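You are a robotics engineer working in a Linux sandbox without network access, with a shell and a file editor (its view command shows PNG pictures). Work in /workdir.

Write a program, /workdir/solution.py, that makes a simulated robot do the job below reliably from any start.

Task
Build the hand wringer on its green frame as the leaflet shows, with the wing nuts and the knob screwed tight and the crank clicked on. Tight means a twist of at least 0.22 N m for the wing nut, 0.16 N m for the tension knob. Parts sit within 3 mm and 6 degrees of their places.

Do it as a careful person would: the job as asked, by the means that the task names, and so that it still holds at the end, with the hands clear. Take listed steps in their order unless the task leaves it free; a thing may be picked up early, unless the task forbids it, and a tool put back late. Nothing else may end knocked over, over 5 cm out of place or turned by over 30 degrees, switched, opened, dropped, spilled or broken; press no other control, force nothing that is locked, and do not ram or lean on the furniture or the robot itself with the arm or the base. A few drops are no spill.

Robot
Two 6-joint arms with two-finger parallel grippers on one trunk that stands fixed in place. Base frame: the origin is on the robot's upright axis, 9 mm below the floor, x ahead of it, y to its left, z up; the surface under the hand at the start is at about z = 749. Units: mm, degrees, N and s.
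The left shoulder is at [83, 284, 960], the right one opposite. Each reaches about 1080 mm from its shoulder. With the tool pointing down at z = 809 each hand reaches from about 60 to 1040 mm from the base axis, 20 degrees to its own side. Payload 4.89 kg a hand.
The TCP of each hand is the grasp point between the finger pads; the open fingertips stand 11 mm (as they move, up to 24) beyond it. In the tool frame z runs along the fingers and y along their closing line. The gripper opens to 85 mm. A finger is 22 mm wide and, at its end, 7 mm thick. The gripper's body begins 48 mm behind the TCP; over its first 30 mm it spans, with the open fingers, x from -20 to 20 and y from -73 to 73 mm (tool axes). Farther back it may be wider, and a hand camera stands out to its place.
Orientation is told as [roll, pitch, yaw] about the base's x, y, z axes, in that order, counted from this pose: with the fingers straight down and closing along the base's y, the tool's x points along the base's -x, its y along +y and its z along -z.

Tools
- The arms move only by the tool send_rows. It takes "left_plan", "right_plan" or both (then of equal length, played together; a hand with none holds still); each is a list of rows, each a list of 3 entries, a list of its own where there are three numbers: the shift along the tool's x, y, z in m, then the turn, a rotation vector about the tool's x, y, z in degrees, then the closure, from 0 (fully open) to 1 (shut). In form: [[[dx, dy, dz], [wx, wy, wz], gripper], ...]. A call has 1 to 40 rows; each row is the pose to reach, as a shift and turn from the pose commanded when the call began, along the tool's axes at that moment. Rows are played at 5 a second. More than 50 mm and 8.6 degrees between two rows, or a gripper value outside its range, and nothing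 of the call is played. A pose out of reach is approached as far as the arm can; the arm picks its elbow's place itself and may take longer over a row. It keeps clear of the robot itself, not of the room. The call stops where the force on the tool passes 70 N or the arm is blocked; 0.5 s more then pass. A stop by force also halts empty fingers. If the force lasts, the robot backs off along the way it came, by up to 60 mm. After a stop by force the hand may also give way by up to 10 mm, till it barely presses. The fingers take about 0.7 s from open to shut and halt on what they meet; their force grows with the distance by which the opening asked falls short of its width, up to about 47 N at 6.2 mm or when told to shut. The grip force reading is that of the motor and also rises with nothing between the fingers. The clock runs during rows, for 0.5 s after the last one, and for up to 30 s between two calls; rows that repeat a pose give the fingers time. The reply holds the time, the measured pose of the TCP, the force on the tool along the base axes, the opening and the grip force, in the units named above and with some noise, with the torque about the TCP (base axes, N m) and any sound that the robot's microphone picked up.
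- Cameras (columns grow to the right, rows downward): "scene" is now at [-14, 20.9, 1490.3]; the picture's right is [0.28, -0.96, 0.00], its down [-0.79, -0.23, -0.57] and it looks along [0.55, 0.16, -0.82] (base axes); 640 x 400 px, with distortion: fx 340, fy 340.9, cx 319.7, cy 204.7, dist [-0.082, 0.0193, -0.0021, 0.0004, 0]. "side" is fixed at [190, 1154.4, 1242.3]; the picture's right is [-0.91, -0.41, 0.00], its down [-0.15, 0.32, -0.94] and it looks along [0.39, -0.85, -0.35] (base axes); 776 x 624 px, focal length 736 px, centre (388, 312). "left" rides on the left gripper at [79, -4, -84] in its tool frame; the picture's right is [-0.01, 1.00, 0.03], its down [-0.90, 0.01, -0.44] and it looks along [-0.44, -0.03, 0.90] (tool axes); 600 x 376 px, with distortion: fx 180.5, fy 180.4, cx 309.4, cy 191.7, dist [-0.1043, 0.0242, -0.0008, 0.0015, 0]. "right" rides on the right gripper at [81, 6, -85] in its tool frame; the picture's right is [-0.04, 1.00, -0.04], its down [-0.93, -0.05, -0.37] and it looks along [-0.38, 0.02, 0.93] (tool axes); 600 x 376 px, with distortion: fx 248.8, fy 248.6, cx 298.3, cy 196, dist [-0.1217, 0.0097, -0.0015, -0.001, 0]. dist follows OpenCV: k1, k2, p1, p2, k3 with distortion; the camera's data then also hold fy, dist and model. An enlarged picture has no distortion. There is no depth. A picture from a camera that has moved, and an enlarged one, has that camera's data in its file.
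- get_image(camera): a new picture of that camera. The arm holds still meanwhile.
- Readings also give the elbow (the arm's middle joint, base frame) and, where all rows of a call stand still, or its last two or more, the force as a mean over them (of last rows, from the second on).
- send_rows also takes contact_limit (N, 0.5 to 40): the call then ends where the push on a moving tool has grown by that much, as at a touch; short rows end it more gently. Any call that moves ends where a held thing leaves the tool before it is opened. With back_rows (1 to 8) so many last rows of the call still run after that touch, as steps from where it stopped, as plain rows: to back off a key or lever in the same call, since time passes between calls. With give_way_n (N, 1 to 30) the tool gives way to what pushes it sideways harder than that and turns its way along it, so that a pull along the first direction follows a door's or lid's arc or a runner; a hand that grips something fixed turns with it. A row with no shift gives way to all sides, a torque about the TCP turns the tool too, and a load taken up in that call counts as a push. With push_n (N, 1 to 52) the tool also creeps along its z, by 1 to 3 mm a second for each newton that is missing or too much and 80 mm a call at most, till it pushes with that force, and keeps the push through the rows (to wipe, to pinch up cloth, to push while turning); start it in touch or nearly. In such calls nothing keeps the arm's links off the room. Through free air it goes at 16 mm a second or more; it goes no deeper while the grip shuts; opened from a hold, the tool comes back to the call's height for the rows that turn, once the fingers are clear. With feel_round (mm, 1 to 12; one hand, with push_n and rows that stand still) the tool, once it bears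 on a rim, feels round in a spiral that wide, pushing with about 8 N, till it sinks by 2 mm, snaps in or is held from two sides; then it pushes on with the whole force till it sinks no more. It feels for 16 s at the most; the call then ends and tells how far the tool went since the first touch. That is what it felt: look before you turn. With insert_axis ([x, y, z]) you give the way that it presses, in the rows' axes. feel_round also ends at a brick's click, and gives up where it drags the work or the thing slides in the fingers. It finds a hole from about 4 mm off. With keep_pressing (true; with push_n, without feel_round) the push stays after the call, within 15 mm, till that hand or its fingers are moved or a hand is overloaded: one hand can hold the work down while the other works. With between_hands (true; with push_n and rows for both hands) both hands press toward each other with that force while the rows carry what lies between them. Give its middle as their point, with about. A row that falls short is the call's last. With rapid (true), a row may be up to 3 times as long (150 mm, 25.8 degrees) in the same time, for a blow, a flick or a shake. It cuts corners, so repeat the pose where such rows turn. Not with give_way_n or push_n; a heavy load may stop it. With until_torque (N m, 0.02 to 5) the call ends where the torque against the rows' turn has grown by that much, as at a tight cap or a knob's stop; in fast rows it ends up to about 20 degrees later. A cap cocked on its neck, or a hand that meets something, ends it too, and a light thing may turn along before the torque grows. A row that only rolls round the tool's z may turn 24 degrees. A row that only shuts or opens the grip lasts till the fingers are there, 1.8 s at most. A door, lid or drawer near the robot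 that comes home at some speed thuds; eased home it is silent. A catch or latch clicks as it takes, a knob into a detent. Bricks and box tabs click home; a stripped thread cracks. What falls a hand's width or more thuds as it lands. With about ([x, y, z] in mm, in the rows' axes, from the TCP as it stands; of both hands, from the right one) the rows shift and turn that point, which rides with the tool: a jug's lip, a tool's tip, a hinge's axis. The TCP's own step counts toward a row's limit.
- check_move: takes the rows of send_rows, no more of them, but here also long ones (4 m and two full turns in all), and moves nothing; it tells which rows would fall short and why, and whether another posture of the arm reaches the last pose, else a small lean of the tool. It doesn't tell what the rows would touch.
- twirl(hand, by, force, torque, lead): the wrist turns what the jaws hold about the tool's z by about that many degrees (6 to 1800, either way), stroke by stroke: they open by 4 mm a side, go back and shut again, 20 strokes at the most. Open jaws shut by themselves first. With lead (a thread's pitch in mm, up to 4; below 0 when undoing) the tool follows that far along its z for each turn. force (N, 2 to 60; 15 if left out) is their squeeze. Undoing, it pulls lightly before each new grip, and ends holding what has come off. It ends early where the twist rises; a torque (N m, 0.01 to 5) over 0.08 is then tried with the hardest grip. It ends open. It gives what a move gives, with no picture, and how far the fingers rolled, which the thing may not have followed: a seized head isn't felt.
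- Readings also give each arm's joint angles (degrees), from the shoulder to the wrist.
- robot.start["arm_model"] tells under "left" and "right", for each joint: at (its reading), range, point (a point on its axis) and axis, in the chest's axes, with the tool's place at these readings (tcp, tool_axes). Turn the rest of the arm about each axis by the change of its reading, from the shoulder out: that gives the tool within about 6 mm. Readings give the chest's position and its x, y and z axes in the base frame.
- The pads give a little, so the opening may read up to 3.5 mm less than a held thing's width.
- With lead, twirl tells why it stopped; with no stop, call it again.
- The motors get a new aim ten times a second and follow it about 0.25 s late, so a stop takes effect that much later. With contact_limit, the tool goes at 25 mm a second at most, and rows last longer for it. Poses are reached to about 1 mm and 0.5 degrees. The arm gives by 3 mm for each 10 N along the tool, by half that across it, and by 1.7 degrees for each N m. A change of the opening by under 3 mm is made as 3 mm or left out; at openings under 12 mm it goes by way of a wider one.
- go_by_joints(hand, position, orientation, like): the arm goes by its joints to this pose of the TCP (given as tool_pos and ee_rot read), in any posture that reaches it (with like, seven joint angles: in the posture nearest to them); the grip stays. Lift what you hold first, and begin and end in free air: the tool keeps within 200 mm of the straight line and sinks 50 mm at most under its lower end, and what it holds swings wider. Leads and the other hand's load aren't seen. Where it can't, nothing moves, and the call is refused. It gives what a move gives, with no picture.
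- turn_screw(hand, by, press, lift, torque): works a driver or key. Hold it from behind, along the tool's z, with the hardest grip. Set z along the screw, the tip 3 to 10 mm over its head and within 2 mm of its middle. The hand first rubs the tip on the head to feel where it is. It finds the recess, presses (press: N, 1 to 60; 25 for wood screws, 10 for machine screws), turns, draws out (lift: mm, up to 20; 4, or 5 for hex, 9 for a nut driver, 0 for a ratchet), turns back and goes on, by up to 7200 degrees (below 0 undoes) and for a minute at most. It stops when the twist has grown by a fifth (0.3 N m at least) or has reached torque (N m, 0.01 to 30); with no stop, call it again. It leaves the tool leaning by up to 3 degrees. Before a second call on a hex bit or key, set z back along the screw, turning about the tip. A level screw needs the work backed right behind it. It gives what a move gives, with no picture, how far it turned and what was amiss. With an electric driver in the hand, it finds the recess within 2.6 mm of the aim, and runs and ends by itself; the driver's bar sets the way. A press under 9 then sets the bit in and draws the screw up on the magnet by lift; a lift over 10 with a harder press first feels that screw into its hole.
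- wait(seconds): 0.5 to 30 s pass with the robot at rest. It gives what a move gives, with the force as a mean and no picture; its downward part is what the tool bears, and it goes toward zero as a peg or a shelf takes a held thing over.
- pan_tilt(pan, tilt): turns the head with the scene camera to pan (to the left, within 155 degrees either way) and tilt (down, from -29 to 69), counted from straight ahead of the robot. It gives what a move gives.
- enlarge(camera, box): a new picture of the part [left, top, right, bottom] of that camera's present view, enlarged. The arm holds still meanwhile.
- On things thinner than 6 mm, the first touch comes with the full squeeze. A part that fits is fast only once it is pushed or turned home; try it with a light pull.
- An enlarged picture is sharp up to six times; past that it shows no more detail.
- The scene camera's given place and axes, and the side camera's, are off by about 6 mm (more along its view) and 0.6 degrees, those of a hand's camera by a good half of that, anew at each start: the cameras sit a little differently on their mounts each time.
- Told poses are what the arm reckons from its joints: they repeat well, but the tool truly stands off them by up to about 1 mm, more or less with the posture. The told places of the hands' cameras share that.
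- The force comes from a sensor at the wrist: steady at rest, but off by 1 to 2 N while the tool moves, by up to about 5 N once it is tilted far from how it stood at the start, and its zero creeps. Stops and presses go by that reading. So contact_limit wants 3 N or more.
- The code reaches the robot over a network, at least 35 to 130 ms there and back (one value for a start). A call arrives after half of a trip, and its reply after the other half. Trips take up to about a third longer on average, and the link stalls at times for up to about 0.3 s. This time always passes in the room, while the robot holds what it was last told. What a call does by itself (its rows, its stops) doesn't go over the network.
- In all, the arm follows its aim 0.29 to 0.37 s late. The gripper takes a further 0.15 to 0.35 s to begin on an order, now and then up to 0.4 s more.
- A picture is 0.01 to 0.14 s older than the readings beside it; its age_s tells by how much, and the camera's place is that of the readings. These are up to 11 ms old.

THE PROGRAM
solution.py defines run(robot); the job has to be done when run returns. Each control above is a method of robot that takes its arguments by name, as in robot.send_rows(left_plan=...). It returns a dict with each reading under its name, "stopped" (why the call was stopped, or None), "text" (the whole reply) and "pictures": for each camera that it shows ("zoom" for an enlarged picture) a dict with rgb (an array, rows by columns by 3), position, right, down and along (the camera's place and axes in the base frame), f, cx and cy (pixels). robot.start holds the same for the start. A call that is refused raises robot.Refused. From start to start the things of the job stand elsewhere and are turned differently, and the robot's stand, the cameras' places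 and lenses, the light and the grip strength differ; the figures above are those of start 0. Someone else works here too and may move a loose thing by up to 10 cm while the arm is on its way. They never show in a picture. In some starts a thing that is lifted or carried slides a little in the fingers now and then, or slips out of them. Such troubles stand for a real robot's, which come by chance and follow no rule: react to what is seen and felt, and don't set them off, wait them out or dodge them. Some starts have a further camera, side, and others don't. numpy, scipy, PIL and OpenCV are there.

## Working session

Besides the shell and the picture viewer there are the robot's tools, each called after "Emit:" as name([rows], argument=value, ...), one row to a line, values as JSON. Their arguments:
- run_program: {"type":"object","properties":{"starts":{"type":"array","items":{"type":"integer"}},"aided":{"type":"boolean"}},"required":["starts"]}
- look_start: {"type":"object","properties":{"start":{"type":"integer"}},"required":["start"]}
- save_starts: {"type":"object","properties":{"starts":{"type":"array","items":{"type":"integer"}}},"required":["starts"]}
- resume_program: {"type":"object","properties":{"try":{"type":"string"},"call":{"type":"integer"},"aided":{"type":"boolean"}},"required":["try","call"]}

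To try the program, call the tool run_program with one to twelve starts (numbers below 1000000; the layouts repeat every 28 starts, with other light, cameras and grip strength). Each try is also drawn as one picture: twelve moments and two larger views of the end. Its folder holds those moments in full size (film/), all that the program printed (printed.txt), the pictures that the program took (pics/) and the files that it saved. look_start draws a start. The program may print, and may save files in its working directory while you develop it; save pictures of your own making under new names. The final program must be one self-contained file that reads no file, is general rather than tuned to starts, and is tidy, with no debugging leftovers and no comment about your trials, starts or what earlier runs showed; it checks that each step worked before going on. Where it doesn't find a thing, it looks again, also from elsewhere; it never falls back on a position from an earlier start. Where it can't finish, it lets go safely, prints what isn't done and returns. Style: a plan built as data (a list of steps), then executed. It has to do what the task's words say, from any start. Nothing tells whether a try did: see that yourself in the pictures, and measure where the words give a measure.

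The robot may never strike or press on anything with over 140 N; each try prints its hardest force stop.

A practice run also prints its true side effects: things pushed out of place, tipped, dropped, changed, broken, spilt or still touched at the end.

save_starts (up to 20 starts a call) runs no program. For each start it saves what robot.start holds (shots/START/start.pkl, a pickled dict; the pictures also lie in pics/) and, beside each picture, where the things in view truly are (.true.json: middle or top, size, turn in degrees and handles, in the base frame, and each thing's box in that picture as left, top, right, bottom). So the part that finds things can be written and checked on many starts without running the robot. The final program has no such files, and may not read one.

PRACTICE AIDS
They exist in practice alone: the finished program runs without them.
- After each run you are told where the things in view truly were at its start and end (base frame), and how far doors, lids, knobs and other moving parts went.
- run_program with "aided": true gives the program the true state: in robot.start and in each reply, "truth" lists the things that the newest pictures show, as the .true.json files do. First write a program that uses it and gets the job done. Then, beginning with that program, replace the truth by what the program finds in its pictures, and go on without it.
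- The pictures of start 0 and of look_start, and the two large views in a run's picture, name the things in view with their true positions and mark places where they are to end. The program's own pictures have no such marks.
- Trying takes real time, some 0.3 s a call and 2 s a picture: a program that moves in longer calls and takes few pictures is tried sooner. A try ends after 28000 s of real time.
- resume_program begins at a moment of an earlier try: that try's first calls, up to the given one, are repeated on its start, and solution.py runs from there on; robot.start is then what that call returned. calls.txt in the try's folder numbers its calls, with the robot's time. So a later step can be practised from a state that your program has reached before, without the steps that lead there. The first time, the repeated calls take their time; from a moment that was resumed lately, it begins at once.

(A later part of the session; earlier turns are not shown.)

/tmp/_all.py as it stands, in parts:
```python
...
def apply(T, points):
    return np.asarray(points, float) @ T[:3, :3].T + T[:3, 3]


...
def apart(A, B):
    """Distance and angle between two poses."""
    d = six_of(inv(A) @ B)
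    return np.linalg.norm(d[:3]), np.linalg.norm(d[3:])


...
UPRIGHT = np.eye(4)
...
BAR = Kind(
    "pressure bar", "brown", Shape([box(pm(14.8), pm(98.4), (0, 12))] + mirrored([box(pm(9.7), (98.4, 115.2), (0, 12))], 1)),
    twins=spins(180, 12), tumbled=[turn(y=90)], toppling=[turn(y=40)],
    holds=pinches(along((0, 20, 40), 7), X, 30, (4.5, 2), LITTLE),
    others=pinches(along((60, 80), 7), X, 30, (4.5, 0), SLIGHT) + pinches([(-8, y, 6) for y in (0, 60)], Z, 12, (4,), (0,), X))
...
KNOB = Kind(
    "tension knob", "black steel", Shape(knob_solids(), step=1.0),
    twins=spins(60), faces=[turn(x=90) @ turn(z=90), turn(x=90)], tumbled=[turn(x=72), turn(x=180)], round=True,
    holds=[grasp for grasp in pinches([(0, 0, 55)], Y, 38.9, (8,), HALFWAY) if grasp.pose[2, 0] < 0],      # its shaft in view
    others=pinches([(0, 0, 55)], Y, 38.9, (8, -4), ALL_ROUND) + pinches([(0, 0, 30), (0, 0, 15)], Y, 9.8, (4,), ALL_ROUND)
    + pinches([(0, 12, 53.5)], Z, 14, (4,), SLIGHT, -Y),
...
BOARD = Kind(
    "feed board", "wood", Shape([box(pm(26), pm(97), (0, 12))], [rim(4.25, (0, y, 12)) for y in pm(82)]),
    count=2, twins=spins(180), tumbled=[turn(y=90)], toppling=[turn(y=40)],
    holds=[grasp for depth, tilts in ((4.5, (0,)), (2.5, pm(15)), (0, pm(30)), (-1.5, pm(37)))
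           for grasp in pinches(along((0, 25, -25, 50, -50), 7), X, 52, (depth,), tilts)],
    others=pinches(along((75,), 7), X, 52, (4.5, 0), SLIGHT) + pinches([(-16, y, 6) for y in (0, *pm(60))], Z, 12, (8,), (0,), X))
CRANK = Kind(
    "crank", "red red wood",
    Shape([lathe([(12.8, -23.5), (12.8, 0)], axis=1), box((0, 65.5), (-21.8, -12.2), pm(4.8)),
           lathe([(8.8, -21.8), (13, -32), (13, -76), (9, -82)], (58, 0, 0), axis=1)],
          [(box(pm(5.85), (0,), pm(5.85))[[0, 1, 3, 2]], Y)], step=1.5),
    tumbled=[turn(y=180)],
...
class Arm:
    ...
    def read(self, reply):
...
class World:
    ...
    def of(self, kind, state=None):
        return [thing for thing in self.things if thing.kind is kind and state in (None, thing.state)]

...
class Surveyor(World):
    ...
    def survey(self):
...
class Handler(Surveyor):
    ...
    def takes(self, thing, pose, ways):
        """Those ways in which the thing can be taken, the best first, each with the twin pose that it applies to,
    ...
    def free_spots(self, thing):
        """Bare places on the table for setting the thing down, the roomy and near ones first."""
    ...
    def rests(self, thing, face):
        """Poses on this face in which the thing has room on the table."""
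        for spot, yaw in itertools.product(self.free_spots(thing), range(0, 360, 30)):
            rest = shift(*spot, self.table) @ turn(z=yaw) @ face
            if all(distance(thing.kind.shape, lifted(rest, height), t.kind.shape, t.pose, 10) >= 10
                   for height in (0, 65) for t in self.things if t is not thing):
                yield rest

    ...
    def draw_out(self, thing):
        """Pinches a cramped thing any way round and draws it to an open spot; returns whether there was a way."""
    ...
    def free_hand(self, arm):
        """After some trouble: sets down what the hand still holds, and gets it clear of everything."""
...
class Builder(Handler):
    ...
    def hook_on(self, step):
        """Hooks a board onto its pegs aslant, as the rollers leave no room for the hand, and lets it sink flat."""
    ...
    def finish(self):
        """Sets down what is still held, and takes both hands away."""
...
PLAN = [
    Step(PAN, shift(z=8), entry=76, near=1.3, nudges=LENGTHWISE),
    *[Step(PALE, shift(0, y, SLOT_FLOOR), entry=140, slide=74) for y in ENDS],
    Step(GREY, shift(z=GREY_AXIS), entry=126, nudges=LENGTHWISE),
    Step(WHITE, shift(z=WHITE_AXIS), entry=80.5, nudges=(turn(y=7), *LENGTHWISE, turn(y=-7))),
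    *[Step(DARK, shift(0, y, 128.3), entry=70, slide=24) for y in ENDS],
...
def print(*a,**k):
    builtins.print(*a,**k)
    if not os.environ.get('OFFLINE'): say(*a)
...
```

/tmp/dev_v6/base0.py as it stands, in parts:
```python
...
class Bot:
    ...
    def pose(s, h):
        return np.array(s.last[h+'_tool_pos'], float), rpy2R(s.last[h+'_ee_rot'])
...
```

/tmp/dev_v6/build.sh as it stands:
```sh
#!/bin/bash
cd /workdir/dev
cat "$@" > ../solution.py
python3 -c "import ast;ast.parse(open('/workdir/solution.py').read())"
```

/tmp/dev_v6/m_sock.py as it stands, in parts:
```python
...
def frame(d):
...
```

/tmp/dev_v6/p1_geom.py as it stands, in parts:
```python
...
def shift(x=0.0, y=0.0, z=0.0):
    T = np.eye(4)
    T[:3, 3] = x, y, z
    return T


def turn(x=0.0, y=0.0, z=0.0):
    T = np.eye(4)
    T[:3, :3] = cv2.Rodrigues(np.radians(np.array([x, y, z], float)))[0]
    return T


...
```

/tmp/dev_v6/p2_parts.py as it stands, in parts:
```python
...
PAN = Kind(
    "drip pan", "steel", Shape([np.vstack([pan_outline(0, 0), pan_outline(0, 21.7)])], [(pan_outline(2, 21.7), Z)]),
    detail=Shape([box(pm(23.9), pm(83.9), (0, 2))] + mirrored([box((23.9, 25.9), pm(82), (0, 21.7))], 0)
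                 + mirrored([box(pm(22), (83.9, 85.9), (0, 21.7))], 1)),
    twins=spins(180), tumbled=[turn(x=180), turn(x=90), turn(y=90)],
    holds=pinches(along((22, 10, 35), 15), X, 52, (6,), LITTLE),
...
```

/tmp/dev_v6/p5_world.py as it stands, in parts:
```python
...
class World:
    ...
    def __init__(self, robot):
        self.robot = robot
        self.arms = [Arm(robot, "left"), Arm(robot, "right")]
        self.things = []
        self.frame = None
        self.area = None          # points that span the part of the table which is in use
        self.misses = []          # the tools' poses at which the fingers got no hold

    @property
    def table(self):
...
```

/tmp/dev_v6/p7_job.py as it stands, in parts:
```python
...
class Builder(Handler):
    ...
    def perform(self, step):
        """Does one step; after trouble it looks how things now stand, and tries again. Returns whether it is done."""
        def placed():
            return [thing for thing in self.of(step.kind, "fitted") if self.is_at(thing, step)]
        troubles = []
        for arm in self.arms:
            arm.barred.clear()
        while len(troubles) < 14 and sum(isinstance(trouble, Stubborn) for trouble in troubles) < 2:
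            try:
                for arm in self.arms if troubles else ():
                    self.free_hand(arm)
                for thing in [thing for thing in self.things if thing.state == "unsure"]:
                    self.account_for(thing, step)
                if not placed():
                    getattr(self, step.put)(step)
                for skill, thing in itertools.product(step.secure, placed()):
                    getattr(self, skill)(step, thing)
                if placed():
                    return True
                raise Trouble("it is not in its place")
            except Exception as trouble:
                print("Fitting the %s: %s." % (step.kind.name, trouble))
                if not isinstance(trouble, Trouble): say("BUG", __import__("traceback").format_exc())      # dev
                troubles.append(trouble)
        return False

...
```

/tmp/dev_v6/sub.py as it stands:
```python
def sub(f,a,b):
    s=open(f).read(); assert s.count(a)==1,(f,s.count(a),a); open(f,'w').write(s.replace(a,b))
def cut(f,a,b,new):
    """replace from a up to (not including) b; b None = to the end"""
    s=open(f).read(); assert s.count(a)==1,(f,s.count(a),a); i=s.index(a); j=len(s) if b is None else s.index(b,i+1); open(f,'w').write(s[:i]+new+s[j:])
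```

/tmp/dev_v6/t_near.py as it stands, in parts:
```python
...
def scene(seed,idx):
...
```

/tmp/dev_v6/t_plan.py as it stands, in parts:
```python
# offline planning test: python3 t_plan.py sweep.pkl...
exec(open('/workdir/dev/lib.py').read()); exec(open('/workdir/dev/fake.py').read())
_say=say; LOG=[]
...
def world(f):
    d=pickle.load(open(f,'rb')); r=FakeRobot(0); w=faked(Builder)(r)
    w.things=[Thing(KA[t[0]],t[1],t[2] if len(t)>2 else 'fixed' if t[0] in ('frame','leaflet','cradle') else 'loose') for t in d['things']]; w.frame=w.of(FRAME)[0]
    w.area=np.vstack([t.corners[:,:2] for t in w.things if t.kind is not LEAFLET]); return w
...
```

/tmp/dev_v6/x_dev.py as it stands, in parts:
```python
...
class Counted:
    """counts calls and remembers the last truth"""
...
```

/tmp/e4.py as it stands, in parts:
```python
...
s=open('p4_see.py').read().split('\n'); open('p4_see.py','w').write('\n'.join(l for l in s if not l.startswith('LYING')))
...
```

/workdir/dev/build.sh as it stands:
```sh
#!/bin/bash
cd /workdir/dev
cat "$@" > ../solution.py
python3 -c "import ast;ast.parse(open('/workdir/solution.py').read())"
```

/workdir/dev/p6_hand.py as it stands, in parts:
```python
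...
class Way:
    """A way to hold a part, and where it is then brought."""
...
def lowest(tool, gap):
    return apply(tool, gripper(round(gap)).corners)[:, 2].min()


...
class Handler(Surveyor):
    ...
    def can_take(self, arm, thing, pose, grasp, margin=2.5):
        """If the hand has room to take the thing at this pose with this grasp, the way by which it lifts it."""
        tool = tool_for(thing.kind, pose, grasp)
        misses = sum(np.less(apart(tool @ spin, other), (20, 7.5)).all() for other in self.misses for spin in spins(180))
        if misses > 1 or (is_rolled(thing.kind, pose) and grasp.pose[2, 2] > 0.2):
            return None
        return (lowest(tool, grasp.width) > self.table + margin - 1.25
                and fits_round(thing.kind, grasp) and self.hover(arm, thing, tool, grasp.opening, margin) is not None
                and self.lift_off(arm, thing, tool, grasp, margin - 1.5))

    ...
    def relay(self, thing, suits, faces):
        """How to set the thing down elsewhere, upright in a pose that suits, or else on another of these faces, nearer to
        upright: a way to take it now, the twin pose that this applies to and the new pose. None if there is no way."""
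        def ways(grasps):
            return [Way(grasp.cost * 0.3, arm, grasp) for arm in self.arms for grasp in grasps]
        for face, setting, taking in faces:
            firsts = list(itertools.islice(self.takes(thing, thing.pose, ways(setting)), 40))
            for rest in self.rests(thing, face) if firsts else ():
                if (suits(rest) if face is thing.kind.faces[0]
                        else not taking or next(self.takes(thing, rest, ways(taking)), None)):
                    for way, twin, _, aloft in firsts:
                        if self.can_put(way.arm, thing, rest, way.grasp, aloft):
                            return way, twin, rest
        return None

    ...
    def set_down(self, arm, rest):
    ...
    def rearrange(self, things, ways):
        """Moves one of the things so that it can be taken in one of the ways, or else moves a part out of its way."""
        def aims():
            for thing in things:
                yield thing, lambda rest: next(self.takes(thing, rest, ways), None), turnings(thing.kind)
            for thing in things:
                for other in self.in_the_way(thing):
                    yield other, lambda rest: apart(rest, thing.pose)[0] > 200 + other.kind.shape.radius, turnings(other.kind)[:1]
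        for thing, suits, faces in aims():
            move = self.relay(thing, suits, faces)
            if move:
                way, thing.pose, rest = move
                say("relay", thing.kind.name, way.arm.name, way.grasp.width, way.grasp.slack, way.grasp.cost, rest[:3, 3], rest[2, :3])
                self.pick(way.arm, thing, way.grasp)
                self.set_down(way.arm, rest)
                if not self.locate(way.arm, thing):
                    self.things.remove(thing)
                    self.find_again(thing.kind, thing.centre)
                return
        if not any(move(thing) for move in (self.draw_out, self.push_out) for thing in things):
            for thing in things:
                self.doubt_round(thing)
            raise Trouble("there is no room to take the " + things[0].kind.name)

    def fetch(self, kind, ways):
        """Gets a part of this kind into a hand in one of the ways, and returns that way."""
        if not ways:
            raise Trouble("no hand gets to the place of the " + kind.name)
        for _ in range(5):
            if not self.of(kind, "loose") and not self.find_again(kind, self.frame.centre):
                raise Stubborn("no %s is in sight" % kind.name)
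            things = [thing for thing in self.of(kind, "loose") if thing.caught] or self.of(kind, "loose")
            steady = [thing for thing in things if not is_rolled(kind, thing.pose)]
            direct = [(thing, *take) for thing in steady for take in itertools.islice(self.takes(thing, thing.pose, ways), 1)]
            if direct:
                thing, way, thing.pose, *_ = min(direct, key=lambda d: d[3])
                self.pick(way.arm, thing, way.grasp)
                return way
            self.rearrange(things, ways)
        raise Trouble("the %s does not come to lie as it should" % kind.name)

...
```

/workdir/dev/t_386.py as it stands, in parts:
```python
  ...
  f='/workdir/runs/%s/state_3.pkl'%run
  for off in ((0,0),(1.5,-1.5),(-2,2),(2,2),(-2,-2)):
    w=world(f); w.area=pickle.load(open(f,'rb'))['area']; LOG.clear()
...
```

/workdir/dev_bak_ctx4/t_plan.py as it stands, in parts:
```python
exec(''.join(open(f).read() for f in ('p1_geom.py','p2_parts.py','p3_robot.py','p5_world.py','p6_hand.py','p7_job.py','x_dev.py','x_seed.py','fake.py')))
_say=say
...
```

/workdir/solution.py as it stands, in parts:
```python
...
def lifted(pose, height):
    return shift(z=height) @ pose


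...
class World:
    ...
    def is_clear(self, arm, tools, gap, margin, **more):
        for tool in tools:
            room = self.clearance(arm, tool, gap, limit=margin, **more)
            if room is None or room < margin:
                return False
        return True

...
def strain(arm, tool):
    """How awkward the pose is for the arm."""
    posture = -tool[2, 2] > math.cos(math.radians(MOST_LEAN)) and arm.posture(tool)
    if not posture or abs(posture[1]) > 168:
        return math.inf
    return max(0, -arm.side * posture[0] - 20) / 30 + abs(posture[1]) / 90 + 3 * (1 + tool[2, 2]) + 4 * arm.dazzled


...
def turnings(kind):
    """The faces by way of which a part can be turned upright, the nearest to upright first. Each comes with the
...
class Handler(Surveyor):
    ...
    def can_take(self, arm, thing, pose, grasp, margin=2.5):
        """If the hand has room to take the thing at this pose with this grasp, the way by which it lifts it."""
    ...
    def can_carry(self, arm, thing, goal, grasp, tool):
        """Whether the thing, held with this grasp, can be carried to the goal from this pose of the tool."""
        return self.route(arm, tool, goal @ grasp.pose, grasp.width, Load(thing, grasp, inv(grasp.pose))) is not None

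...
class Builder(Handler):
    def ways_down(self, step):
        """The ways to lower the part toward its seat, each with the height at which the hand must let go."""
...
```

View /tmp/m.png

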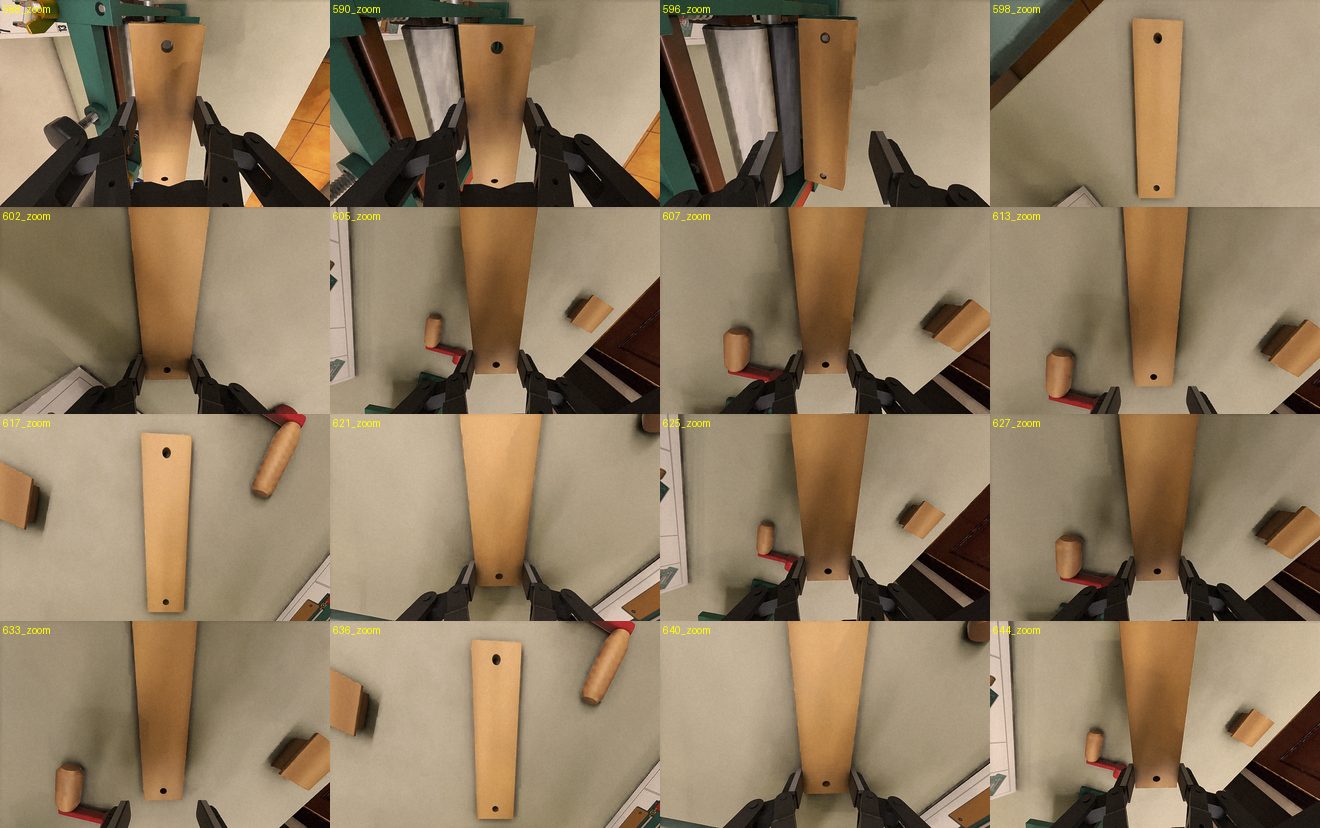

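```bash
cd /workdir/dev; cat > t_386b.py <<'E'
import sys; sys.argv=['x']
__name__='x'
exec(open('t_plan.py').read())
_F=FakeRobot; FakeRobot=lambda n: _F(386)
f='/workdir/runs/051_start302/state_3.pkl'
w=world(f); w.area=pickle.load(open(f,'rb'))['area']
print([a.dazzled for a in w.arms])
class Got(Exception): pass
def fetch(kind,ways): raise Got(ways)
w.fetch=fetch
try: w.hook_on(PLAN[-2])
except Got as g: ways=g.args[0]
t=w.of(BOARD,'loose')[0]
R=list(w.rests(t,UPRIGHT)); print(len(R),[s.round().tolist() for s in w.free_spots(t)])
rest=shift(777,-171,w.table)@turn(z=30)
for y in ways:
    ok=[int(bool(next(w.takes(t,shift(*o)@rest,[replace(y)]),None))) for o in ((0,0),(1,-1),(3,-3),(6,-6),(-1,1),(-3,3),(-6,6),(3,3),(-3,-3),(0,0,-.5),(0,0,-1),(0,0,1))]
    print(y.arm.name,round(y.cost,1),y.grasp.pose[:3,2:].T.round(1).tolist(),ok)
E
python3 t_386b.py; grep -n -A16 "^def refine_lying" p4_see.py p5b_survey.py p1_geom.py
```

```text
[np.False_, np.False_]
214 [[777.0, -170.0], [757.0, -230.0], [737.0, -130.0], [677.0, -90.0], [657.0, -30.0], [817.0, -210.0], [597.0, 90.0], [617.0, 370.0], [577.0, 230.0], [737.0, 430.0], [897.0, 410.0], [877.0, 30.0], [877.0, 210.0], [797.0, -270.0], [617.0, 10.0], [717.0, -190.0], [737.0, -290.0], [617.0, -70.0], [857.0, -170.0], [597.0, 150.0], [697.0, 10.0], [577.0, 290.0], [777.0, -90.0], [657.0, 50.0], [657.0, 430.0], [817.0, -130.0], [717.0, -50.0], [677.0, -150.0]]
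left 2.8 [[0.0, -0.3, -1.0], [0.0, 29.7, 24.6]] [0, 0, 0, 0, 0, 0, 0, 0, 0, 0, 0, 0]
left 2.9 [[0.0, -0.3, -1.0], [0.0, 29.7, 24.6]] [0, 0, 0, 0, 0, 0, 0, 0, 0, 0, 0, 0]
left 3.8 [[0.0, -0.3, -1.0], [0.0, 54.7, 24.6]] [0, 0, 0, 0, 0, 1, 1, 0, 0, 0, 0, 0]
left 3.8 [[0.0, -0.3, -1.0], [0.0, 54.7, 24.6]] [0, 0, 0, 0, 0, 1, 1, 0, 0, 0, 0, 0]
left 3.6 [[0.0, -0.5, -0.9], [0.0, 10.4, 24.9]] [0, 0, 0, 0, 0, 0, 1, 0, 0, 0, 0, 0]
left 3.6 [[0.0, -0.5, -0.9], [0.0, 10.4, 24.9]] [0, 0, 0, 0, 0, 0, 1, 0, 0, 0, 0, 0]
left 4.1 [[0.0, -0.5, -0.9], [0.0, 35.4, 24.9]] [1, 1, 1, 1, 1, 1, 1, 1, 1, 0, 0, 1]
left 4.1 [[0.0, -0.5, -0.9], [0.0, 35.4, 24.9]] [1, 1, 1, 1, 1, 1, 1, 1, 1, 0, 0, 1]
left 4.5 [[0.0, -0.5, -0.9], [0.0, -14.6, 24.9]] [0, 0, 0, 0, 0, 0, 0, 0, 0, 0, 0, 0]
left 4.6 [[0.0, -0.5, -0.9], [0.0, -14.6, 24.9]] [0, 0, 0, 0, 0, 0, 0, 0, 0, 0, 0, 0]
left 5.5 [[0.0, -0.5, -0.9], [0.0, -39.6, 24.9]] [0, 0, 0, 0, 0, 0, 0, 0, 0, 0, 0, 0]
left 5.7 [[0.0, -0.5, -0.9], [0.0, -39.6, 24.9]] [0, 0, 0, 0, 0, 0, 0, 0, 0, 0, 0, 0]
left 4.2 [[0.0, -0.6, -0.8], [0.0, 13.4, 24.7]] [1, 1, 1, 1, 1, 1, 1, 1, 1, 0, 0, 1]
left 4.2 [[0.0, -0.6, -0.8], [0.0, 13.4, 24.7]] [1, 1, 1, 1, 1, 1, 1, 1, 1, 0, 0, 1]
left 5.2 [[0.0, -0.6, -0.8], [0.0, -11.6, 24.7]] [0, 0, 0, 0, 0, 0, 1, 0, 0, 0, 0, 0]
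left 5.3 [[0.0, -0.6, -0.8], [0.0, -11.6, 24.7]] [0, 0, 0, 0, 0, 0, 1, 0, 0, 0, 0, 0]
left 6.2 [[0.0, -0.6, -0.8], [0.0, -36.6, 24.7]] [0, 0, 0, 0, 0, 0, 0, 0, 0, 0, 0, 0]
left 6.3 [[0.0, -0.6, -0.8], [0.0, -36.6, 24.7]] [0, 0, 0, 0, 0, 0, 0, 0, 0, 0, 0, 0]
left 5.2 [[0.0, -0.3, -1.0], [0.0, 4.7, 24.6]] [0, 0, 0, 0, 0, 0, 0, 0, 0, 0, 0, 0]
left 5.4 [[0.0, -0.3, -1.0], [0.0, 4.7, 24.6]] [0, 0, 0, 0, 0, 0, 0, 0, 0, 0, 0, 0]
left 5.8 [[0.0, -0.3, -1.0], [0.0, 29.7, 24.6]] [0, 0, 0, 0, 0, 0, 0, 0, 0, 0, 0, 0]
left 5.9 [[0.0, -0.3, -1.0], [0.0, 29.7, 24.6]] [0, 0, 0, 0, 0, 0, 0, 0, 0, 0, 0, 0]
left 6.2 [[0.0, -0.3, -1.0], [0.0, -20.3, 24.6]] [0, 0, 0, 0, 0, 0, 0, 0, 0, 0, 0, 0]
left 6.4 [[0.0, -0.3, -1.0], [0.0, -20.3, 24.6]] [0, 0, 0, 0, 0, 0, 0, 0, 0, 0, 0, 0]
left 6.8 [[0.0, -0.3, -1.0], [0.0, 54.7, 24.6]] [0, 0, 0, 0, 0, 1, 1, 0, 0, 0, 0, 0]
left 6.8 [[0.0, -0.3, -1.0], [0.0, 54.7, 24.6]] [0, 0, 0, 0, 0, 1, 1, 0, 0, 0, 0, 0]
left 6.6 [[0.0, -0.5, -0.9], [0.0, 10.4, 24.9]] [0, 0, 0, 0, 0, 0, 1, 0, 0, 0, 0, 0]
left 6.6 [[0.0, -0.5, -0.9], [0.0, 10.4, 24.9]] [0, 0, 0, 0, 0, 0, 1, 0, 0, 0, 0, 0]
left 7.1 [[0.0, -0.5, -0.9], [0.0, 35.4, 24.9]] [1, 1, 1, 1, 1, 1, 1, 1, 1, 0, 0, 1]
left 7.1 [[0.0, -0.5, -0.9], [0.0, 35.4, 24.9]] [1, 1, 1, 1, 1, 1, 1, 1, 1, 0, 0, 1]
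left 7.5 [[0.0, -0.5, -0.9], [0.0, -14.6, 24.9]] [0, 0, 0, 0, 0, 0, 0, 0, 0, 0, 0, 0]
left 7.6 [[0.0, -0.5, -0.9], [0.0, -14.6, 24.9]] [0, 0, 0, 0, 0, 0, 0, 0, 0, 0, 0, 0]
left 8.5 [[0.0, -0.5, -0.9], [0.0, -39.6, 24.9]] [0, 0, 0, 0, 0, 0, 0, 0, 0, 0, 0, 0]
left 8.7 [[0.0, -0.5, -0.9], [0.0, -39.6, 24.9]] [0, 0, 0, 0, 0, 0, 0, 0, 0, 0, 0, 0]
left 7.2 [[0.0, -0.6, -0.8], [0.0, 13.4, 24.7]] [1, 1, 1, 1, 1, 1, 1, 1, 1, 0, 0, 1]
left 7.2 [[0.0, -0.6, -0.8], [0.0, 13.4, 24.7]] [1, 1, 1, 1, 1, 1, 1, 1, 1, 0, 0, 1]
left 8.2 [[0.0, -0.6, -0.8], [0.0, -11.6, 24.7]] [0, 0, 0, 0, 0, 0, 1, 0, 0, 0, 0, 0]
left 8.3 [[0.0, -0.6, -0.8], [0.0, -11.6, 24.7]] [0, 0, 0, 0, 0, 0, 1, 0, 0, 0, 0, 0]
left 9.2 [[0.0, -0.6, -0.8], [0.0, -36.6, 24.7]] [0, 0, 0, 0, 0, 0, 0, 0, 0, 0, 0, 0]
left 9.3 [[0.0, -0.6, -0.8], [0.0, -36.6, 24.7]] [0, 0, 0, 0, 0, 0, 0, 0, 0, 0, 0, 0]
p4_see.py:166:def refine_lying(pictures, kind, pose, reaches, screens, shake=False):
p4_see.py-167-    """Fits a thing that lies on the table; a round one on its side may also have rolled."""
p4_see.py-168-    spin = 0.05 if kind is SPRING else 8
p4_see.py-169-    if kind.round and abs(pose[2, 2]) < 0.7:
p4_see.py-170-        spread, axes = (5, 5, 0.6, spin, 0.05, 8), turn(z=heading(pose[:3, 2]))
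p4_see.py-171-    else:
p4_see.py-172-        spread, axes = (5, 5, 0.3, 0.05, 0.05, spin), upright(pose)
p4_see.py-173-    return refine(pictures, kind.shape, pose, spread, reaches, screens, axes, shake)
p4_see.py-174-
p4_see.py-175-
p4_see.py-176-def rate(views, kind, pose):
p4_see.py-177-    """How well the views bear out that the thing is there."""
p4_see.py-178-    scores, shares = np.array([view.match(kind, [pose], 2.0)[0][::2] for view in views]).T
p4_see.py-179-    weights = np.array([view.quality(apply(pose, kind.shape.centre)) for view in views]) * shares
p4_see.py-180-    return min(1, shares.sum() / 0.8) * (scores @ weights) / (shares @ weights + 1e-6)
p4_see.py-181-
p4_see.py-182-
```

```bash
cd /workdir/dev; PYTHONPATH=. python3 - <<'E'
from sub import *
sub('p6_hand.py','''        return (lowest(tool, grasp.width) > self.table + margin - 1.25
''','''        ground = min(self.table, apply(pose, thing.kind.shape.corners)[:, 2].min())      # as the table shows there
        return (lowest(tool, grasp.width) > max(ground + margin, self.table + 0.5) - 1.25
''')
sub('p6_hand.py','''            return [Way(grasp.cost * 0.3, arm, grasp) for arm in self.arms for grasp in grasps]
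        for face''','''            return [Way(grasp.cost * 0.3, arm, grasp) for arm in self.arms for grasp in grasps]

        def is_untried(rest):
            return not any(np.less(apart(rest @ twin, pose), 8).all() for twin in thing.kind.twins for pose in self.awkward)
        for face''')
sub('p6_hand.py','''            for rest in self.rests(thing, face) if firsts else ():''','''            for rest in filter(is_untried, self.rests(thing, face)) if firsts else ():''')
sub('p6_hand.py','''            self.rearrange(things, ways)
''','''            self.awkward += [thing.pose for thing in things]
            self.rearrange(things, ways)
''')
sub('p5_world.py','''got no hold
''','''got no hold
        self.awkward = []         # the poses in which a part has lain and could not be taken for its step
''')
sub('p7_job.py','''        troubles = []
        for arm''','''        troubles, self.awkward = [], []
        for arm''')
E
sed -i 's/for off in ((0,0),(1.5,-1.5),(-2,2),(2,2),(-2,-2))/for off in ((0,0,-.5),(1,-1,-1.5),(25,-25))/' t_386.py; python3 t_386.py; cat t_wall2.py
```

```text
051_start302 (0, 0, -0.5) 749.0 (Rr) [ 777. -170.]29 feed:l2/22 5
051_start302 (1, -1, -1.5) 749.0 (Rr) [ 778. -171.]29 feed:l2/22 4
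051_start302 (25, -25) 749.0 (Rr) [ 802. -195.]29 (Rr) [ 802. -195.]29 (Rr) [ 802. -195.]29 (Rr) [ 802. -195.]29 (Rr) [ 802. -195.]29 the feed board does not come to lie as it should 8
047_start274 (0, 0, -0.5) 748.4 (Rr) [ 777. -171.]29 feed:l2/22 4
047_start274 (1, -1, -1.5) 748.4 (Rr) [ 778. -172.]29 feed:l2/22 4
047_start274 (25, -25) 748.4 (Rr) [ 802. -196.]29 (Rr) [ 802. -196.]29 (Rr) [ 802. -196.]29 (Rr) [ 802. -196.]29 (Rr) [ 802. -196.]29 the feed board does not come to lie as it should 8
import sys,glob,json; ARG=sys.argv[1:]; sys.argv=['x']
exec(open('/workdir/dev/t_plan.py').read().replace("__name__=='__main__'","False"))
from PIL import Image
by={}
for r in sorted(glob.glob('/workdir/runs/0[345]*_start*/state_cal.pkl')):
    s=int(r.split('start')[1].split('/')[0]); by[s%28]=r
_f=Arm.follow; FAR={}
def follow(s,poses,*a,**k):
    poses=list(poses); lw=s.leeway; s.leeway=MOST_LEEWAY
    for T in poses:
        p=s.posture(T); x=apply(inv(w.frame.pose)@T,gripper(50).corners)[:,0].max()
        if p: x=max(x,apply(inv(w.frame.pose),p[2])[:,0].max()+62)
        FAR[step.kind.name]=max(FAR.get(step.kind.name,0),x)
    s.leeway=lw
    return _f(s,poses,*a,**k)
Arm.follow=follow
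for k,r in sorted(by.items())[int(ARG[0])::2]:
    w=world(r); d=r[:-14]; F=w.frame.pose
    j=json.load(open(d+'/pics/000_scene.json')); j['rgb']=np.array(Image.open(d+'/pics/000_scene.png').convert('RGB')); p=Picture(j)
    g=p.rgb.mean(2).astype('f4'); ys=np.arange(-50,500,10.); best=(0,)
    for yaw in np.arange(-8,8.1,0.5):
        xs=np.arange(330,530,3.); P=np.array([(x+y*math.tan(math.radians(yaw)),y,0) for x in xs for y in ys])
        uv=p.project(apply(F,P)).reshape(len(xs),len(ys),2).astype('f4'); im=cv2.remap(g,uv[...,0],uv[...,1],cv2.INTER_LINEAR)
        v=np.median(im[:-10]+im[10:]-2*im[5:-5],axis=1); best=max(best,(v.max(),xs[5+v.argmax()],yaw))
    FAR.clear(); LOG.clear(); fails=[]
    for step in PLAN:
        try:
            getattr(w,step.put)(step); at=[t for t in w.of(step.kind,'fitted') if w.is_at(t,step)]
            if step.secure==('tighten',): a,pa=w.way_over(at[0],w.arms); w.go(a,pa[0],53); w.go(a,pa[1])
        except (Trouble,ValueError,IndexError) as e:
            fails.append('%s: %s'%(step.kind.name,e))
            for a in w.arms: a.load=None
    _say(k,'wall',best[1],best[2],[(n.split()[-1],round(v)) for n,v in sorted(FAR.items(),key=lambda i:-i[1])[:2]],sum('(R' in l or 'DRAW' in l for l in LOG),fails)
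```

```bash
cd /workdir/dev; PYTHONPATH=. python3 - <<'E'
from sub import *
sub('p6_hand.py','''        def is_untried(rest):
            return not any(np.less(apart(rest @ twin, pose), 8).all() for twin in thing.kind.twins for pose in self.awkward)
''','''        def is_worth_trying(rest):
            return sum(any(sum(apart(rest @ twin, pose)) < 8 for twin in thing.kind.twins) for pose in self.used_rests) < 2
''')
sub('p6_hand.py','filter(is_untried,','filter(is_worth_trying,')
sub('p6_hand.py','''            self.awkward += [thing.pose for thing in things]
''','')
sub('p6_hand.py','''                self.set_down(way.arm, rest)
''','''                self.set_down(way.arm, rest)
                self.used_rests.append(rest)
''')
sub('p5_world.py','''        self.awkward = []         # the poses in which a part has lain and could not be taken for its step
''','''        self.used_rests = []      # the poses in which parts have been set down for the present step
''')
sub('p7_job.py','troubles, self.awkward = [], []','troubles, self.used_rests = [], []')
E
python3 t_386.py; python3 strip.py; awk 'length>130' ../solution.py; cp ../solution.py ../final_v7.py; diff ../final_v6.py ../final_v7.py | grep -c '^[<>]'; (timeout 400 python3 t_near.py 0 14 18 > /tmp/n18.txt 2>&1 &) ; timeout 400 python3 t_near.py 0 4 0 9 11 15 16 > /tmp/n0.txt 2>&1; cat /tmp/n18.txt /tmp/n0.txt | cut -c1-170; cat t_smoke.py | head -20
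```

```text
051_start302 (0, 0, -0.5) 749.0 (Rr) [ 777. -170.]29 feed:l2/22 5
051_start302 (1, -1, -1.5) 749.0 (Rr) [ 778. -171.]29 feed:l2/22 4
051_start302 (25, -25) 749.0 (Rr) [ 802. -195.]29 (Rr) [ 802. -195.]29 (Rr) [ 802. -195.]59 feed:l2/22 6
047_start274 (0, 0, -0.5) 748.4 (Rr) [ 777. -171.]29 feed:l2/22 4
047_start274 (1, -1, -1.5) 748.4 (Rr) [ 778. -172.]29 feed:l2/22 4
047_start274 (25, -25) 748.4 (Rr) [ 802. -196.]29 (Rr) [ 802. -196.]29 (Rr) [ 802. -196.]59 feed:l2/22 7
unknown set()
unused set() set()
2560 lines; over 140: []
51
Traceback (most recent call last):
  File "/workdir/dev/t_near.py", line 23, in <module>
    sc=scene(seed,idx)
  File "/workdir/dev/t_near.py", line 6, in scene
    rng=np.random.default_rng([seed,idx]); step=PLAN[idx]; kind=step.kind
                                                ~~~~^^^^^
IndexError: list index out of range
0 0 drip  [131.  45.] -7 [0. 1. 0.] 22 (Rl) drip:l0 3
0 1 drip  [76.  9.] 3 [ 0.  0. -1.] 1 (DRAWr52,16.3,8) (Rl[ 0.  0. -1.]) (Rl[0. 1. 0.]) (Rl) drip:l0 27
0 2 drip  [127.   1.] -10 [0. 1. 0.] 48 (Rl) drip:l0 3
0 3 drip  [-119.   50.] -1 [-1.  0.  0.] 24 (Rl[0. 1. 0.]) (Rl[0. 1. 0.]) (Rl[0. 1. 0.]) (Rl[0. 1. 0.]) (Rl[0. 1. 0.]) FAIL the drip pan does not com 5
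9 0 press [89. 67.] -8 [0. 0. 1.] 14 press:l3 2
9 1 press [-108.   64.] 7 [-1.  0.  0.] 40 (Rl[-0.6  0.   0.8]) press:l0 3
9 2 press [-142.   -2.] 0 [0. 0. 1.] 61 press:l0 0
9 3 press [-101.  -53.] 0 [-1.  0.  0.] 43 (Rl[-0.6  0.   0.8]) press:l0 2
11 0 top b [140.  30.] 4 [0. 0. 1.] 51 (Rl) top:l0 3
11 1 top b [120.  36.] -3 [0. 1. 0.] 25 (Rr) top:l0 2
11 2 top b [-145.   31.] 22 [0. 0. 1.] 18 top:l0 1
11 3 top b [-111.    3.] 7 [0. 0. 1.] 15 top:l0 2
15 0 feed  [74. 67.] 1 [0. 0. 1.] 2 (PUSHl[ -2. 101.][ 0.5 -0.9]40/37) (PUSHl[-28.  76.][1. 0.]40/54) feed:r2/22 77
15 1 feed  [88. 34.] 17 [-1.  0.  0.] 7 (DRAWl63,13.8,134) (Rl[-0.6  0.   0.8]) feed:l0/22 16
15 2 feed  [116.  42.] -11 [0. 0. 1.] 24 (Rl) feed:l0/22 16
15 3 feed  [-120.   -0.] 32 [0. 0. 1.] 3 feed:l0/22 7
16 0 feed  [-95. -37.] 5 [-1.  0.  0.] 21 (DRAWr13,6.4,10) (Rl[-0.6  0.   0.8]) feed:l0/22 9
16 1 feed  [132.  14.] 11 [-1.  0.  0.] 24 (DRAWr12,9.8,42) (Rl[-0.6  0.   0.8]) feed:l0/22 7
16 2 feed  [-116.   39.] 6 [0. 0. 1.] 33 (Rl) feed:l1/22 10
16 3 feed  [92. 51.] 157 [-1.  0.  0.] 4 (DRAWl13,3.8,44) (Rl[-0.6  0.   0.8]) feed:l0/22 8
# offline smoke test of the survey code on a saved sweep
import sys; R=sys.argv[1]; sys.argv=['x']
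exec(open('lib.py').read()); exec(open('fake.py').read())
d=pickle.load(open(R+'/sweep.pkl','rb')); w=Builder(FakeRobot(0))
w.things=[Thing(KA[n],p,s) for n,p,s in d['things'] if n in ('frame','leaflet')]; w.frame=w.of(FRAME)[0]; before=w.of(LEAFLET)[0].pose
shots=[(pic(p),w.arms[0]) for p in d['pics'] if p['cam']!='scene']
w.place_leaflet(shots); print(apart(before,w.of(LEAFLET)[0].pose)); w.take_stock(shots); print([k.name for k in w.missing()])
t=w.of(NUT)[0]; w.things.remove(t); w.look_down=lambda *a: shots[-6:] if len(a)==3 else []
near=sorted(shots,key=lambda s:np.linalg.norm(s[0].project(t.centre)-[300,188]))
def trip(*a):
    for p,arm in near[:3]: arm.look=lambda *a: p; yield arm
w.round_trip=trip; inspected=lambda *a: None
print(w.find_again(NUT,t.centre),t.centre)
```

```bash
cd /workdir/dev; sed -i 's/^        try: getattr(w,step.put)(step)$/        try:\n            for k in range(3):\n                try: getattr(w,step.put)(step); break\n                except Trouble as e:\n                    if k==2 or "come to lie" not in str(e): raise/' t_near.py; (timeout 300 python3 t_near.py 0 16 17 > /tmp/n18.txt 2>&1 &) ; timeout 200 python3 t_near.py 3 1 0 2>&1 | cut -c1-400;  timeout 150 python3 t_near.py 16 12 17 2>&1 | cut -c1-170; cut -c1-170 /tmp/n18.txt
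cat > x_ends.py <<'E'

# forced test of end_grasps: things are drawn by an end, right after the survey
def rough_grasps(thing): return ()
_eg=end_grasps
def end_grasps(thing):
    G=list(_eg(thing))
    return [g for g in G if g.cost>29 and abs(g.pose[0,3])<15 and abs(g.pose[2,2])<.9] if thing.kind is CRANK else G
def run(robot):
    robot=Counted(robot); b=Builder(robot); b.survey()
    for kind in (CRANK,KNOB,BAR,CRANK):
        try:
            t=b.of(kind,'loose')[0]; c=t.centre; ok=b.draw_out(t)
            print(kind.name,ok,'meant',(t.centre-c).round(),'found',[((o.centre-c).round(),o.pose[2,:3].round(1)) for o in b.of(kind,'loose')])
        except Exception as e: print(kind.name,repr(e)); [b.free_hand(a) for a in b.arms]
    b.finish()
E
./build.sh $(cat PARTS) x_dev.py x_ends.py
```

```text
0 3 drip  [-119.   50.] -1 [-1.  0.  0.] 24 (Rl[0. 1. 0.]) (Rl[0. 1. 0.]) (Rl[0. 1. 0.]) (Rl[0. 1. 0.]) (Rl[0. 1. 0.]) (Rr[0. 1. 0.]) (Rr[0. 1. 0.]) (Rl[0. 1. 0.]) (Rl[0. 1. 0.]) (Rl[0. 1. 0.]) (Rl[0. 1. 0.]) (Rl[0. 1. 0.]) (Rl[0. 1. 0.]) (Rl[0. 1. 0.]) (Rl[0. 1. 0.]) FAIL the drip pan does not com 21
17 16 crank [-125.  189.] -112 [0. 0. 1.] 39 crank:l2 2
17 17 crank [112. -93.] 172 [0. 0. 1.] 25 (DRAWr25,30.5,24) crank:r2 7
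17 18 crank [-117.   -2.] -106 [0. 0. 1.] 18 crank:l0 4
17 19 crank [137. 116.] -167 [0. 0. 1.] 42 (Rl) crank:l0 5
17 20 crank [  87. -179.] 154 [-0.  0. -1.] 21 crank:r0 2
17 21 crank [-84.  15.] -120 [-0.  0. -1.] 13 (DRAWl26,23.1,12) crank:r0 13
17 22 crank [-102. -172.] -104 [-0.  0. -1.] 47 crank:r0 2
17 23 crank [-32. 225.] -141 [0. 0. 1.] 21 crank:l0 2
17 24 crank [ 15. 200.] -11 [-0.  0. -1.] 11 crank:l2 2
17 25 crank [-102.   -6.] -69 [0. 0. 1.] 13 crank:r2 3
17 26 crank [-105.  -45.] 145 [0. 0. 1.] 27 (Rr) crank:r0 6
17 27 crank [-142.  -61.] -128 [0. 0. 1.] 29 crank:r0 3
17 0 crank [-101.  124.] -69 [0. 0. 1.] 13 crank:r2 4
17 1 crank [-136. -190.] -108 [0. 0. 1.] 41 crank:l0 2
17 2 crank [119. -76.] 106 [-0.  0. -1.] 23 FAIL there is no room to take  32
17 3 crank [ 108. -125.] 44 [0. 0. 1.] 5 (PUSHr[21. 37.][-0.5 -0.9]140/38) crank:r0 11
17 4 crank [-132.  217.] 7 [0. 0. 1.] 41 crank:l0 3
```

Emit:
run_program(starts=[393,386])

```text
start 393: the program ran to its end; ended at 401 s after 125 calls; force stops 0; side effects: none; picture: runs/066_start393/film.png
truly, at the start (base frame, mm): drip pan middle [634.0, 144.0, 743.0], turned -75.0 degrees; pale bearing block middle [495.0, 325.0, 743.0], turned 81.0 degrees; dark bearing block middle [671.0, -85.0, 749.0], turned 41.0 degrees; coil spring middle [869.0, 153.0, 746.0], turned -150.0 degrees; feed board middle [821.0, -130.0, 738.0], turned 66.0 degrees; pale bearing block middle [675.0, -416.0, 743.0], turned -54.0 degrees; dark bearing block middle [571.0, -90.0, 749.0], turned -167.0 degrees; coil spring middle [637.0, -520.0, 746.0], turned 110.0 degrees; feed board middle [714.0, 288.0, 738.0], turned -176.0 degrees; grey roller middle [652.0, 429.0, 763.0], turned 125.0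 degrees; white roller middle [598.0, 489.0, 763.0], turned 125.0 degrees; pressure bar middle [786.0, -313.0, 738.0], turned -176.0 degrees; top bridge middle [558.0, 79.0, 742.0], turned -80.0 degrees; gear guard middle [497.0, 259.0, 786.0], turned -31.0 degrees; wing nut middle [786.0, -446.0, 741.0], turned -117.0 degrees; wing nut middle [528.0, -237.0, 741.0], turned 77.0 degrees
truly, at the end (base frame, mm): drip pan middle [634.0, 144.0, 743.0], turned -75.0 degrees; pale bearing block middle [495.0, 325.0, 743.0], turned 81.0 degrees; dark bearing block middle [671.0, -85.0, 749.0], turned 41.0 degrees; coil spring middle [869.0, 153.0, 746.0], turned -150.0 degrees; feed board middle [821.0, -130.0, 738.0], turned 66.0 degrees; pale bearing block middle [675.0, -416.0, 743.0], turned -54.0 degrees; dark bearing block middle [571.0, -90.0, 749.0], turned -167.0 degrees; coil spring middle [637.0, -520.0, 746.0], turned 110.0 degrees; feed board middle [714.0, 288.0, 738.0], turned -176.0 degrees; grey roller middle [652.0, 429.0, 763.0], turned 125.0 degrees; white roller middle [598.0, 489.0, 763.0], turned 125.0 degrees; pressure bar middle [685.0, -312.0, 738.0], turned -175.0 degrees; top bridge middle [558.0, 79.0, 742.0], turned -80.0 degrees; gear guard middle [497.0, 259.0, 786.0], turned -31.0 degrees; wing nut middle [786.0, -446.0, 741.0], turned -117.0 degrees; wing nut middle [528.0, -237.0, 741.0], turned 77.0 degrees
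crank True meant [ 141. -221.    3.] found [(array([ 139., -220.,   -0.]), array([-0.,  0.,  1.]))]
tension knob True meant [20. 80.  3.] found [(array([23., 72., -5.]), array([0.5, 0.8, 0.3]))]
pressure bar True meant [-100.    2.    3.] found [(array([-100.,   -0.,   -1.]), array([-0.,  0.,  1.]))]
crank True meant [ 59. 120.   3.] found [(array([ 59., 121.,   0.]), array([0., 0., 1.]))]

start 386: the program ran to its end; ended at 320 s after 113 calls; force stops 0; side effects: none; picture: runs/066_start386/film.png
truly, at the start (base frame, mm): drip pan middle [634.0, 165.0, 760.0], turned -81.0 degrees; pale bearing block middle [637.0, -68.0, 761.0], turned 30.0 degrees; dark bearing block middle [640.0, 367.0, 766.0], turned 107.0 degrees; coil spring middle [589.0, -95.0, 763.0], turned 60.0 degrees; feed board middle [842.0, -123.0, 755.0], turned 13.0 degrees; pale bearing block middle [606.0, -350.0, 761.0], turned -27.0 degrees; dark bearing block middle [707.0, 145.0, 766.0], turned 99.0 degrees; coil spring middle [679.0, -299.0, 763.0], turned -75.0 degrees; feed board middle [858.0, -273.0, 755.0], turned 60.0 degrees; grey roller middle [856.0, 552.0, 780.0], turned 127.0 degrees; white roller middle [800.0, 610.0, 780.0], turned 127.0 degrees; pressure bar middle [803.0, 382.0, 755.0], turned 4.0 degrees; top bridge middle [542.0, 248.0, 759.0], turned -86.0 degrees; gear guard middle [549.0, 437.0, 803.0], turned 120.0 degrees; wing nut middle [667.0, 290.0, 758.0], turned 162.0 degrees; wing nut middle [720.0, 60.0, 758.0], turned -130.0 degrees
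truly, at the end (base frame, mm): drip pan middle [634.0, 165.0, 760.0], turned -81.0 degrees; pale bearing block middle [637.0, -68.0, 761.0], turned 30.0 degrees; dark bearing block middle [640.0, 367.0, 766.0], turned 107.0 degrees; coil spring middle [589.0, -95.0, 763.0], turned 60.0 degrees; feed board middle [842.0, -123.0, 755.0], turned 13.0 degrees; pale bearing block middle [606.0, -350.0, 761.0], turned -27.0 degrees; dark bearing block middle [707.0, 145.0, 766.0], turned 99.0 degrees; coil spring middle [679.0, -299.0, 763.0], turned -75.0 degrees; feed board middle [858.0, -273.0, 755.0], turned 60.0 degrees; grey roller middle [856.0, 552.0, 780.0], turned 127.0 degrees; white roller middle [800.0, 610.0, 780.0], turned 127.0 degrees; pressure bar middle [883.0, 382.0, 755.0], turned 4.0 degrees; top bridge middle [542.0, 248.0, 759.0], turned -86.0 degrees; gear guard middle [549.0, 437.0, 803.0], turned 120.0 degrees; wing nut middle [667.0, 290.0, 758.0], turned 162.0 degrees; wing nut middle [720.0, 60.0, 758.0], turned -130.0 degrees
crank True meant [-81. -20.   3.] found [(array([-81., -20.,   1.]), array([0., 0., 1.]))]
tension knob True meant [-20.  80.   3.] found [(array([-11.,  80.,  -5.]), array([-0.5,  0.8,  0.3]))]
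pressure bar True meant [79.  0.  3.] found [(array([81., -0., -0.]), array([ 0., -0.,  1.]))]
crank True meant [0. 0. 0.] found [(array([-47.,  57.,  -0.]), array([0., 0., 1.]))]
```

```bash
cd /workdir/dev; cp ../final_v7.py ../solution.py; cut -c1-170 /tmp/n18.txt | tail -12; cat > t_pan3.py <<'E'
import sys; sys.argv=['x','0','0']
exec(open('t_near.py').read().split("if __name__=='__main__'")[0])
w,t,step,run=scene(3,0); _say(run,w.frame.pose[:3,3])
ways=w.ways_down(step)
w.rearrange([t],ways); _say(LOG,t.pose)
for face,setting,taking in turnings(PAN): _say(face[2,:3],len(setting),len(taking))
face,setting,_=turnings(PAN)[0]
W=[Way(g.cost*.3,a,g) for a in w.arms for g in setting]
firsts=list(itertools.islice(w.takes(t,t.pose,W),40)); _say(len(firsts),[(f[0].arm.name,f[0].grasp.pose[:3,2].round(2).tolist()) for f in firsts][:8])
R=list(w.rests(t,face)); _say(len(R),[s.round().tolist() for s in w.free_spots(t)])
S=[r for r in R if next(w.takes(t,r,ways),None)]; _say('suit',len(S))
import collections; C=collections.Counter()
for r in S:
    for way,twin,_,aloft in firsts:
        a,g=way.arm,way.grasp
        C['strain' if strain(a,r@g.pose)==math.inf else 'take' if not w.can_take(a,t,r,g) else 'clear' if not w.is_clear(a,[lifted(r,u)@g.pose for u in (12,25,40)],g.width,4,skip=[t]) else 'carry' if not w.can_carry(a,t,lifted(r,25),g,aloft) else 'ok']+=1
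_say(C)
E
timeout 300 python3 t_pan3.py 2>&1 | cut -c1-600; grep -n -A8 "^PAN = " p2_parts.py
```

```text
17 0 crank [-101.  124.] -69 [0. 0. 1.] 13 crank:r2 4
17 1 crank [-136. -190.] -108 [0. 0. 1.] 41 crank:l0 2
17 2 crank [119. -76.] 106 [-0.  0. -1.] 23 FAIL there is no room to take  32
17 3 crank [ 108. -125.] 44 [0. 0. 1.] 5 (PUSHr[21. 37.][-0.5 -0.9]140/38) crank:r0 11
17 4 crank [-132.  217.] 7 [0. 0. 1.] 41 crank:l0 3
/workdir/runs/048_start281 [747.49  58.74 730.74]
['(Rl[0. 1. 0.])'] [[  1.     0.     0.   646.99]
 [  0.     0.    -1.    64.4 ]
 [  0.     1.     0.   816.64]
 [  0.     0.     0.     1.  ]]
[0. 0. 1.] 57 0
[0. 1. 0.] 40 3
[ 0.  0. -1.] 39 2
[-1.  0.  0.] 25 12
8 [('right', [0.0, -0.71, -0.71]), ('left', [0.0, -0.71, -0.71]), ('right', [0.0, -0.71, -0.71]), ('left', [0.0, -0.71, -0.71]), ('right', [0.0, -0.71, -0.71]), ('left', [0.0, -0.71, -0.71]), ('right', [0.0, -0.71, -0.71]), ('left', [0.0, -0.71, -0.71])]
0 [[647.0, 54.0], [627.0, 194.0], [707.0, 374.0], [607.0, -226.0], [567.0, -166.0], [747.0, -386.0]]
suit 0
Counter()
183:PAN = Kind(
184-    "drip pan", "steel", Shape([np.vstack([pan_outline(0, 0), pan_outline(0, 21.7)])], [(pan_outline(2, 21.7), Z)]),
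185-    detail=Shape([box(pm(23.9), pm(83.9), (0, 2))] + mirrored([box((23.9, 25.9), pm(82), (0, 21.7))], 0)
186-                 + mirrored([box(pm(22), (83.9, 85.9), (0, 21.7))], 1)),
187-    twins=spins(180), tumbled=[turn(x=180), turn(x=90), turn(y=90)],
188-    holds=pinches(along((22, 10, 35), 15), X, 52, (6,), LITTLE),
189-    others=pinches(along((0, 45), 15), X, 52, (6,), SLIGHT) + pinches(along((66,), 11), X, 52, (6, 1.5), ALL_ROUND)
190-    + pinches(along((0, 35), 7), X, 52, (6,), SLIGHT, Z)
191-    + pinches([(-14, y, 11) for y in (0, 70)], Z, 21.7, (6,), (0,) + HALFWAY, X))
```

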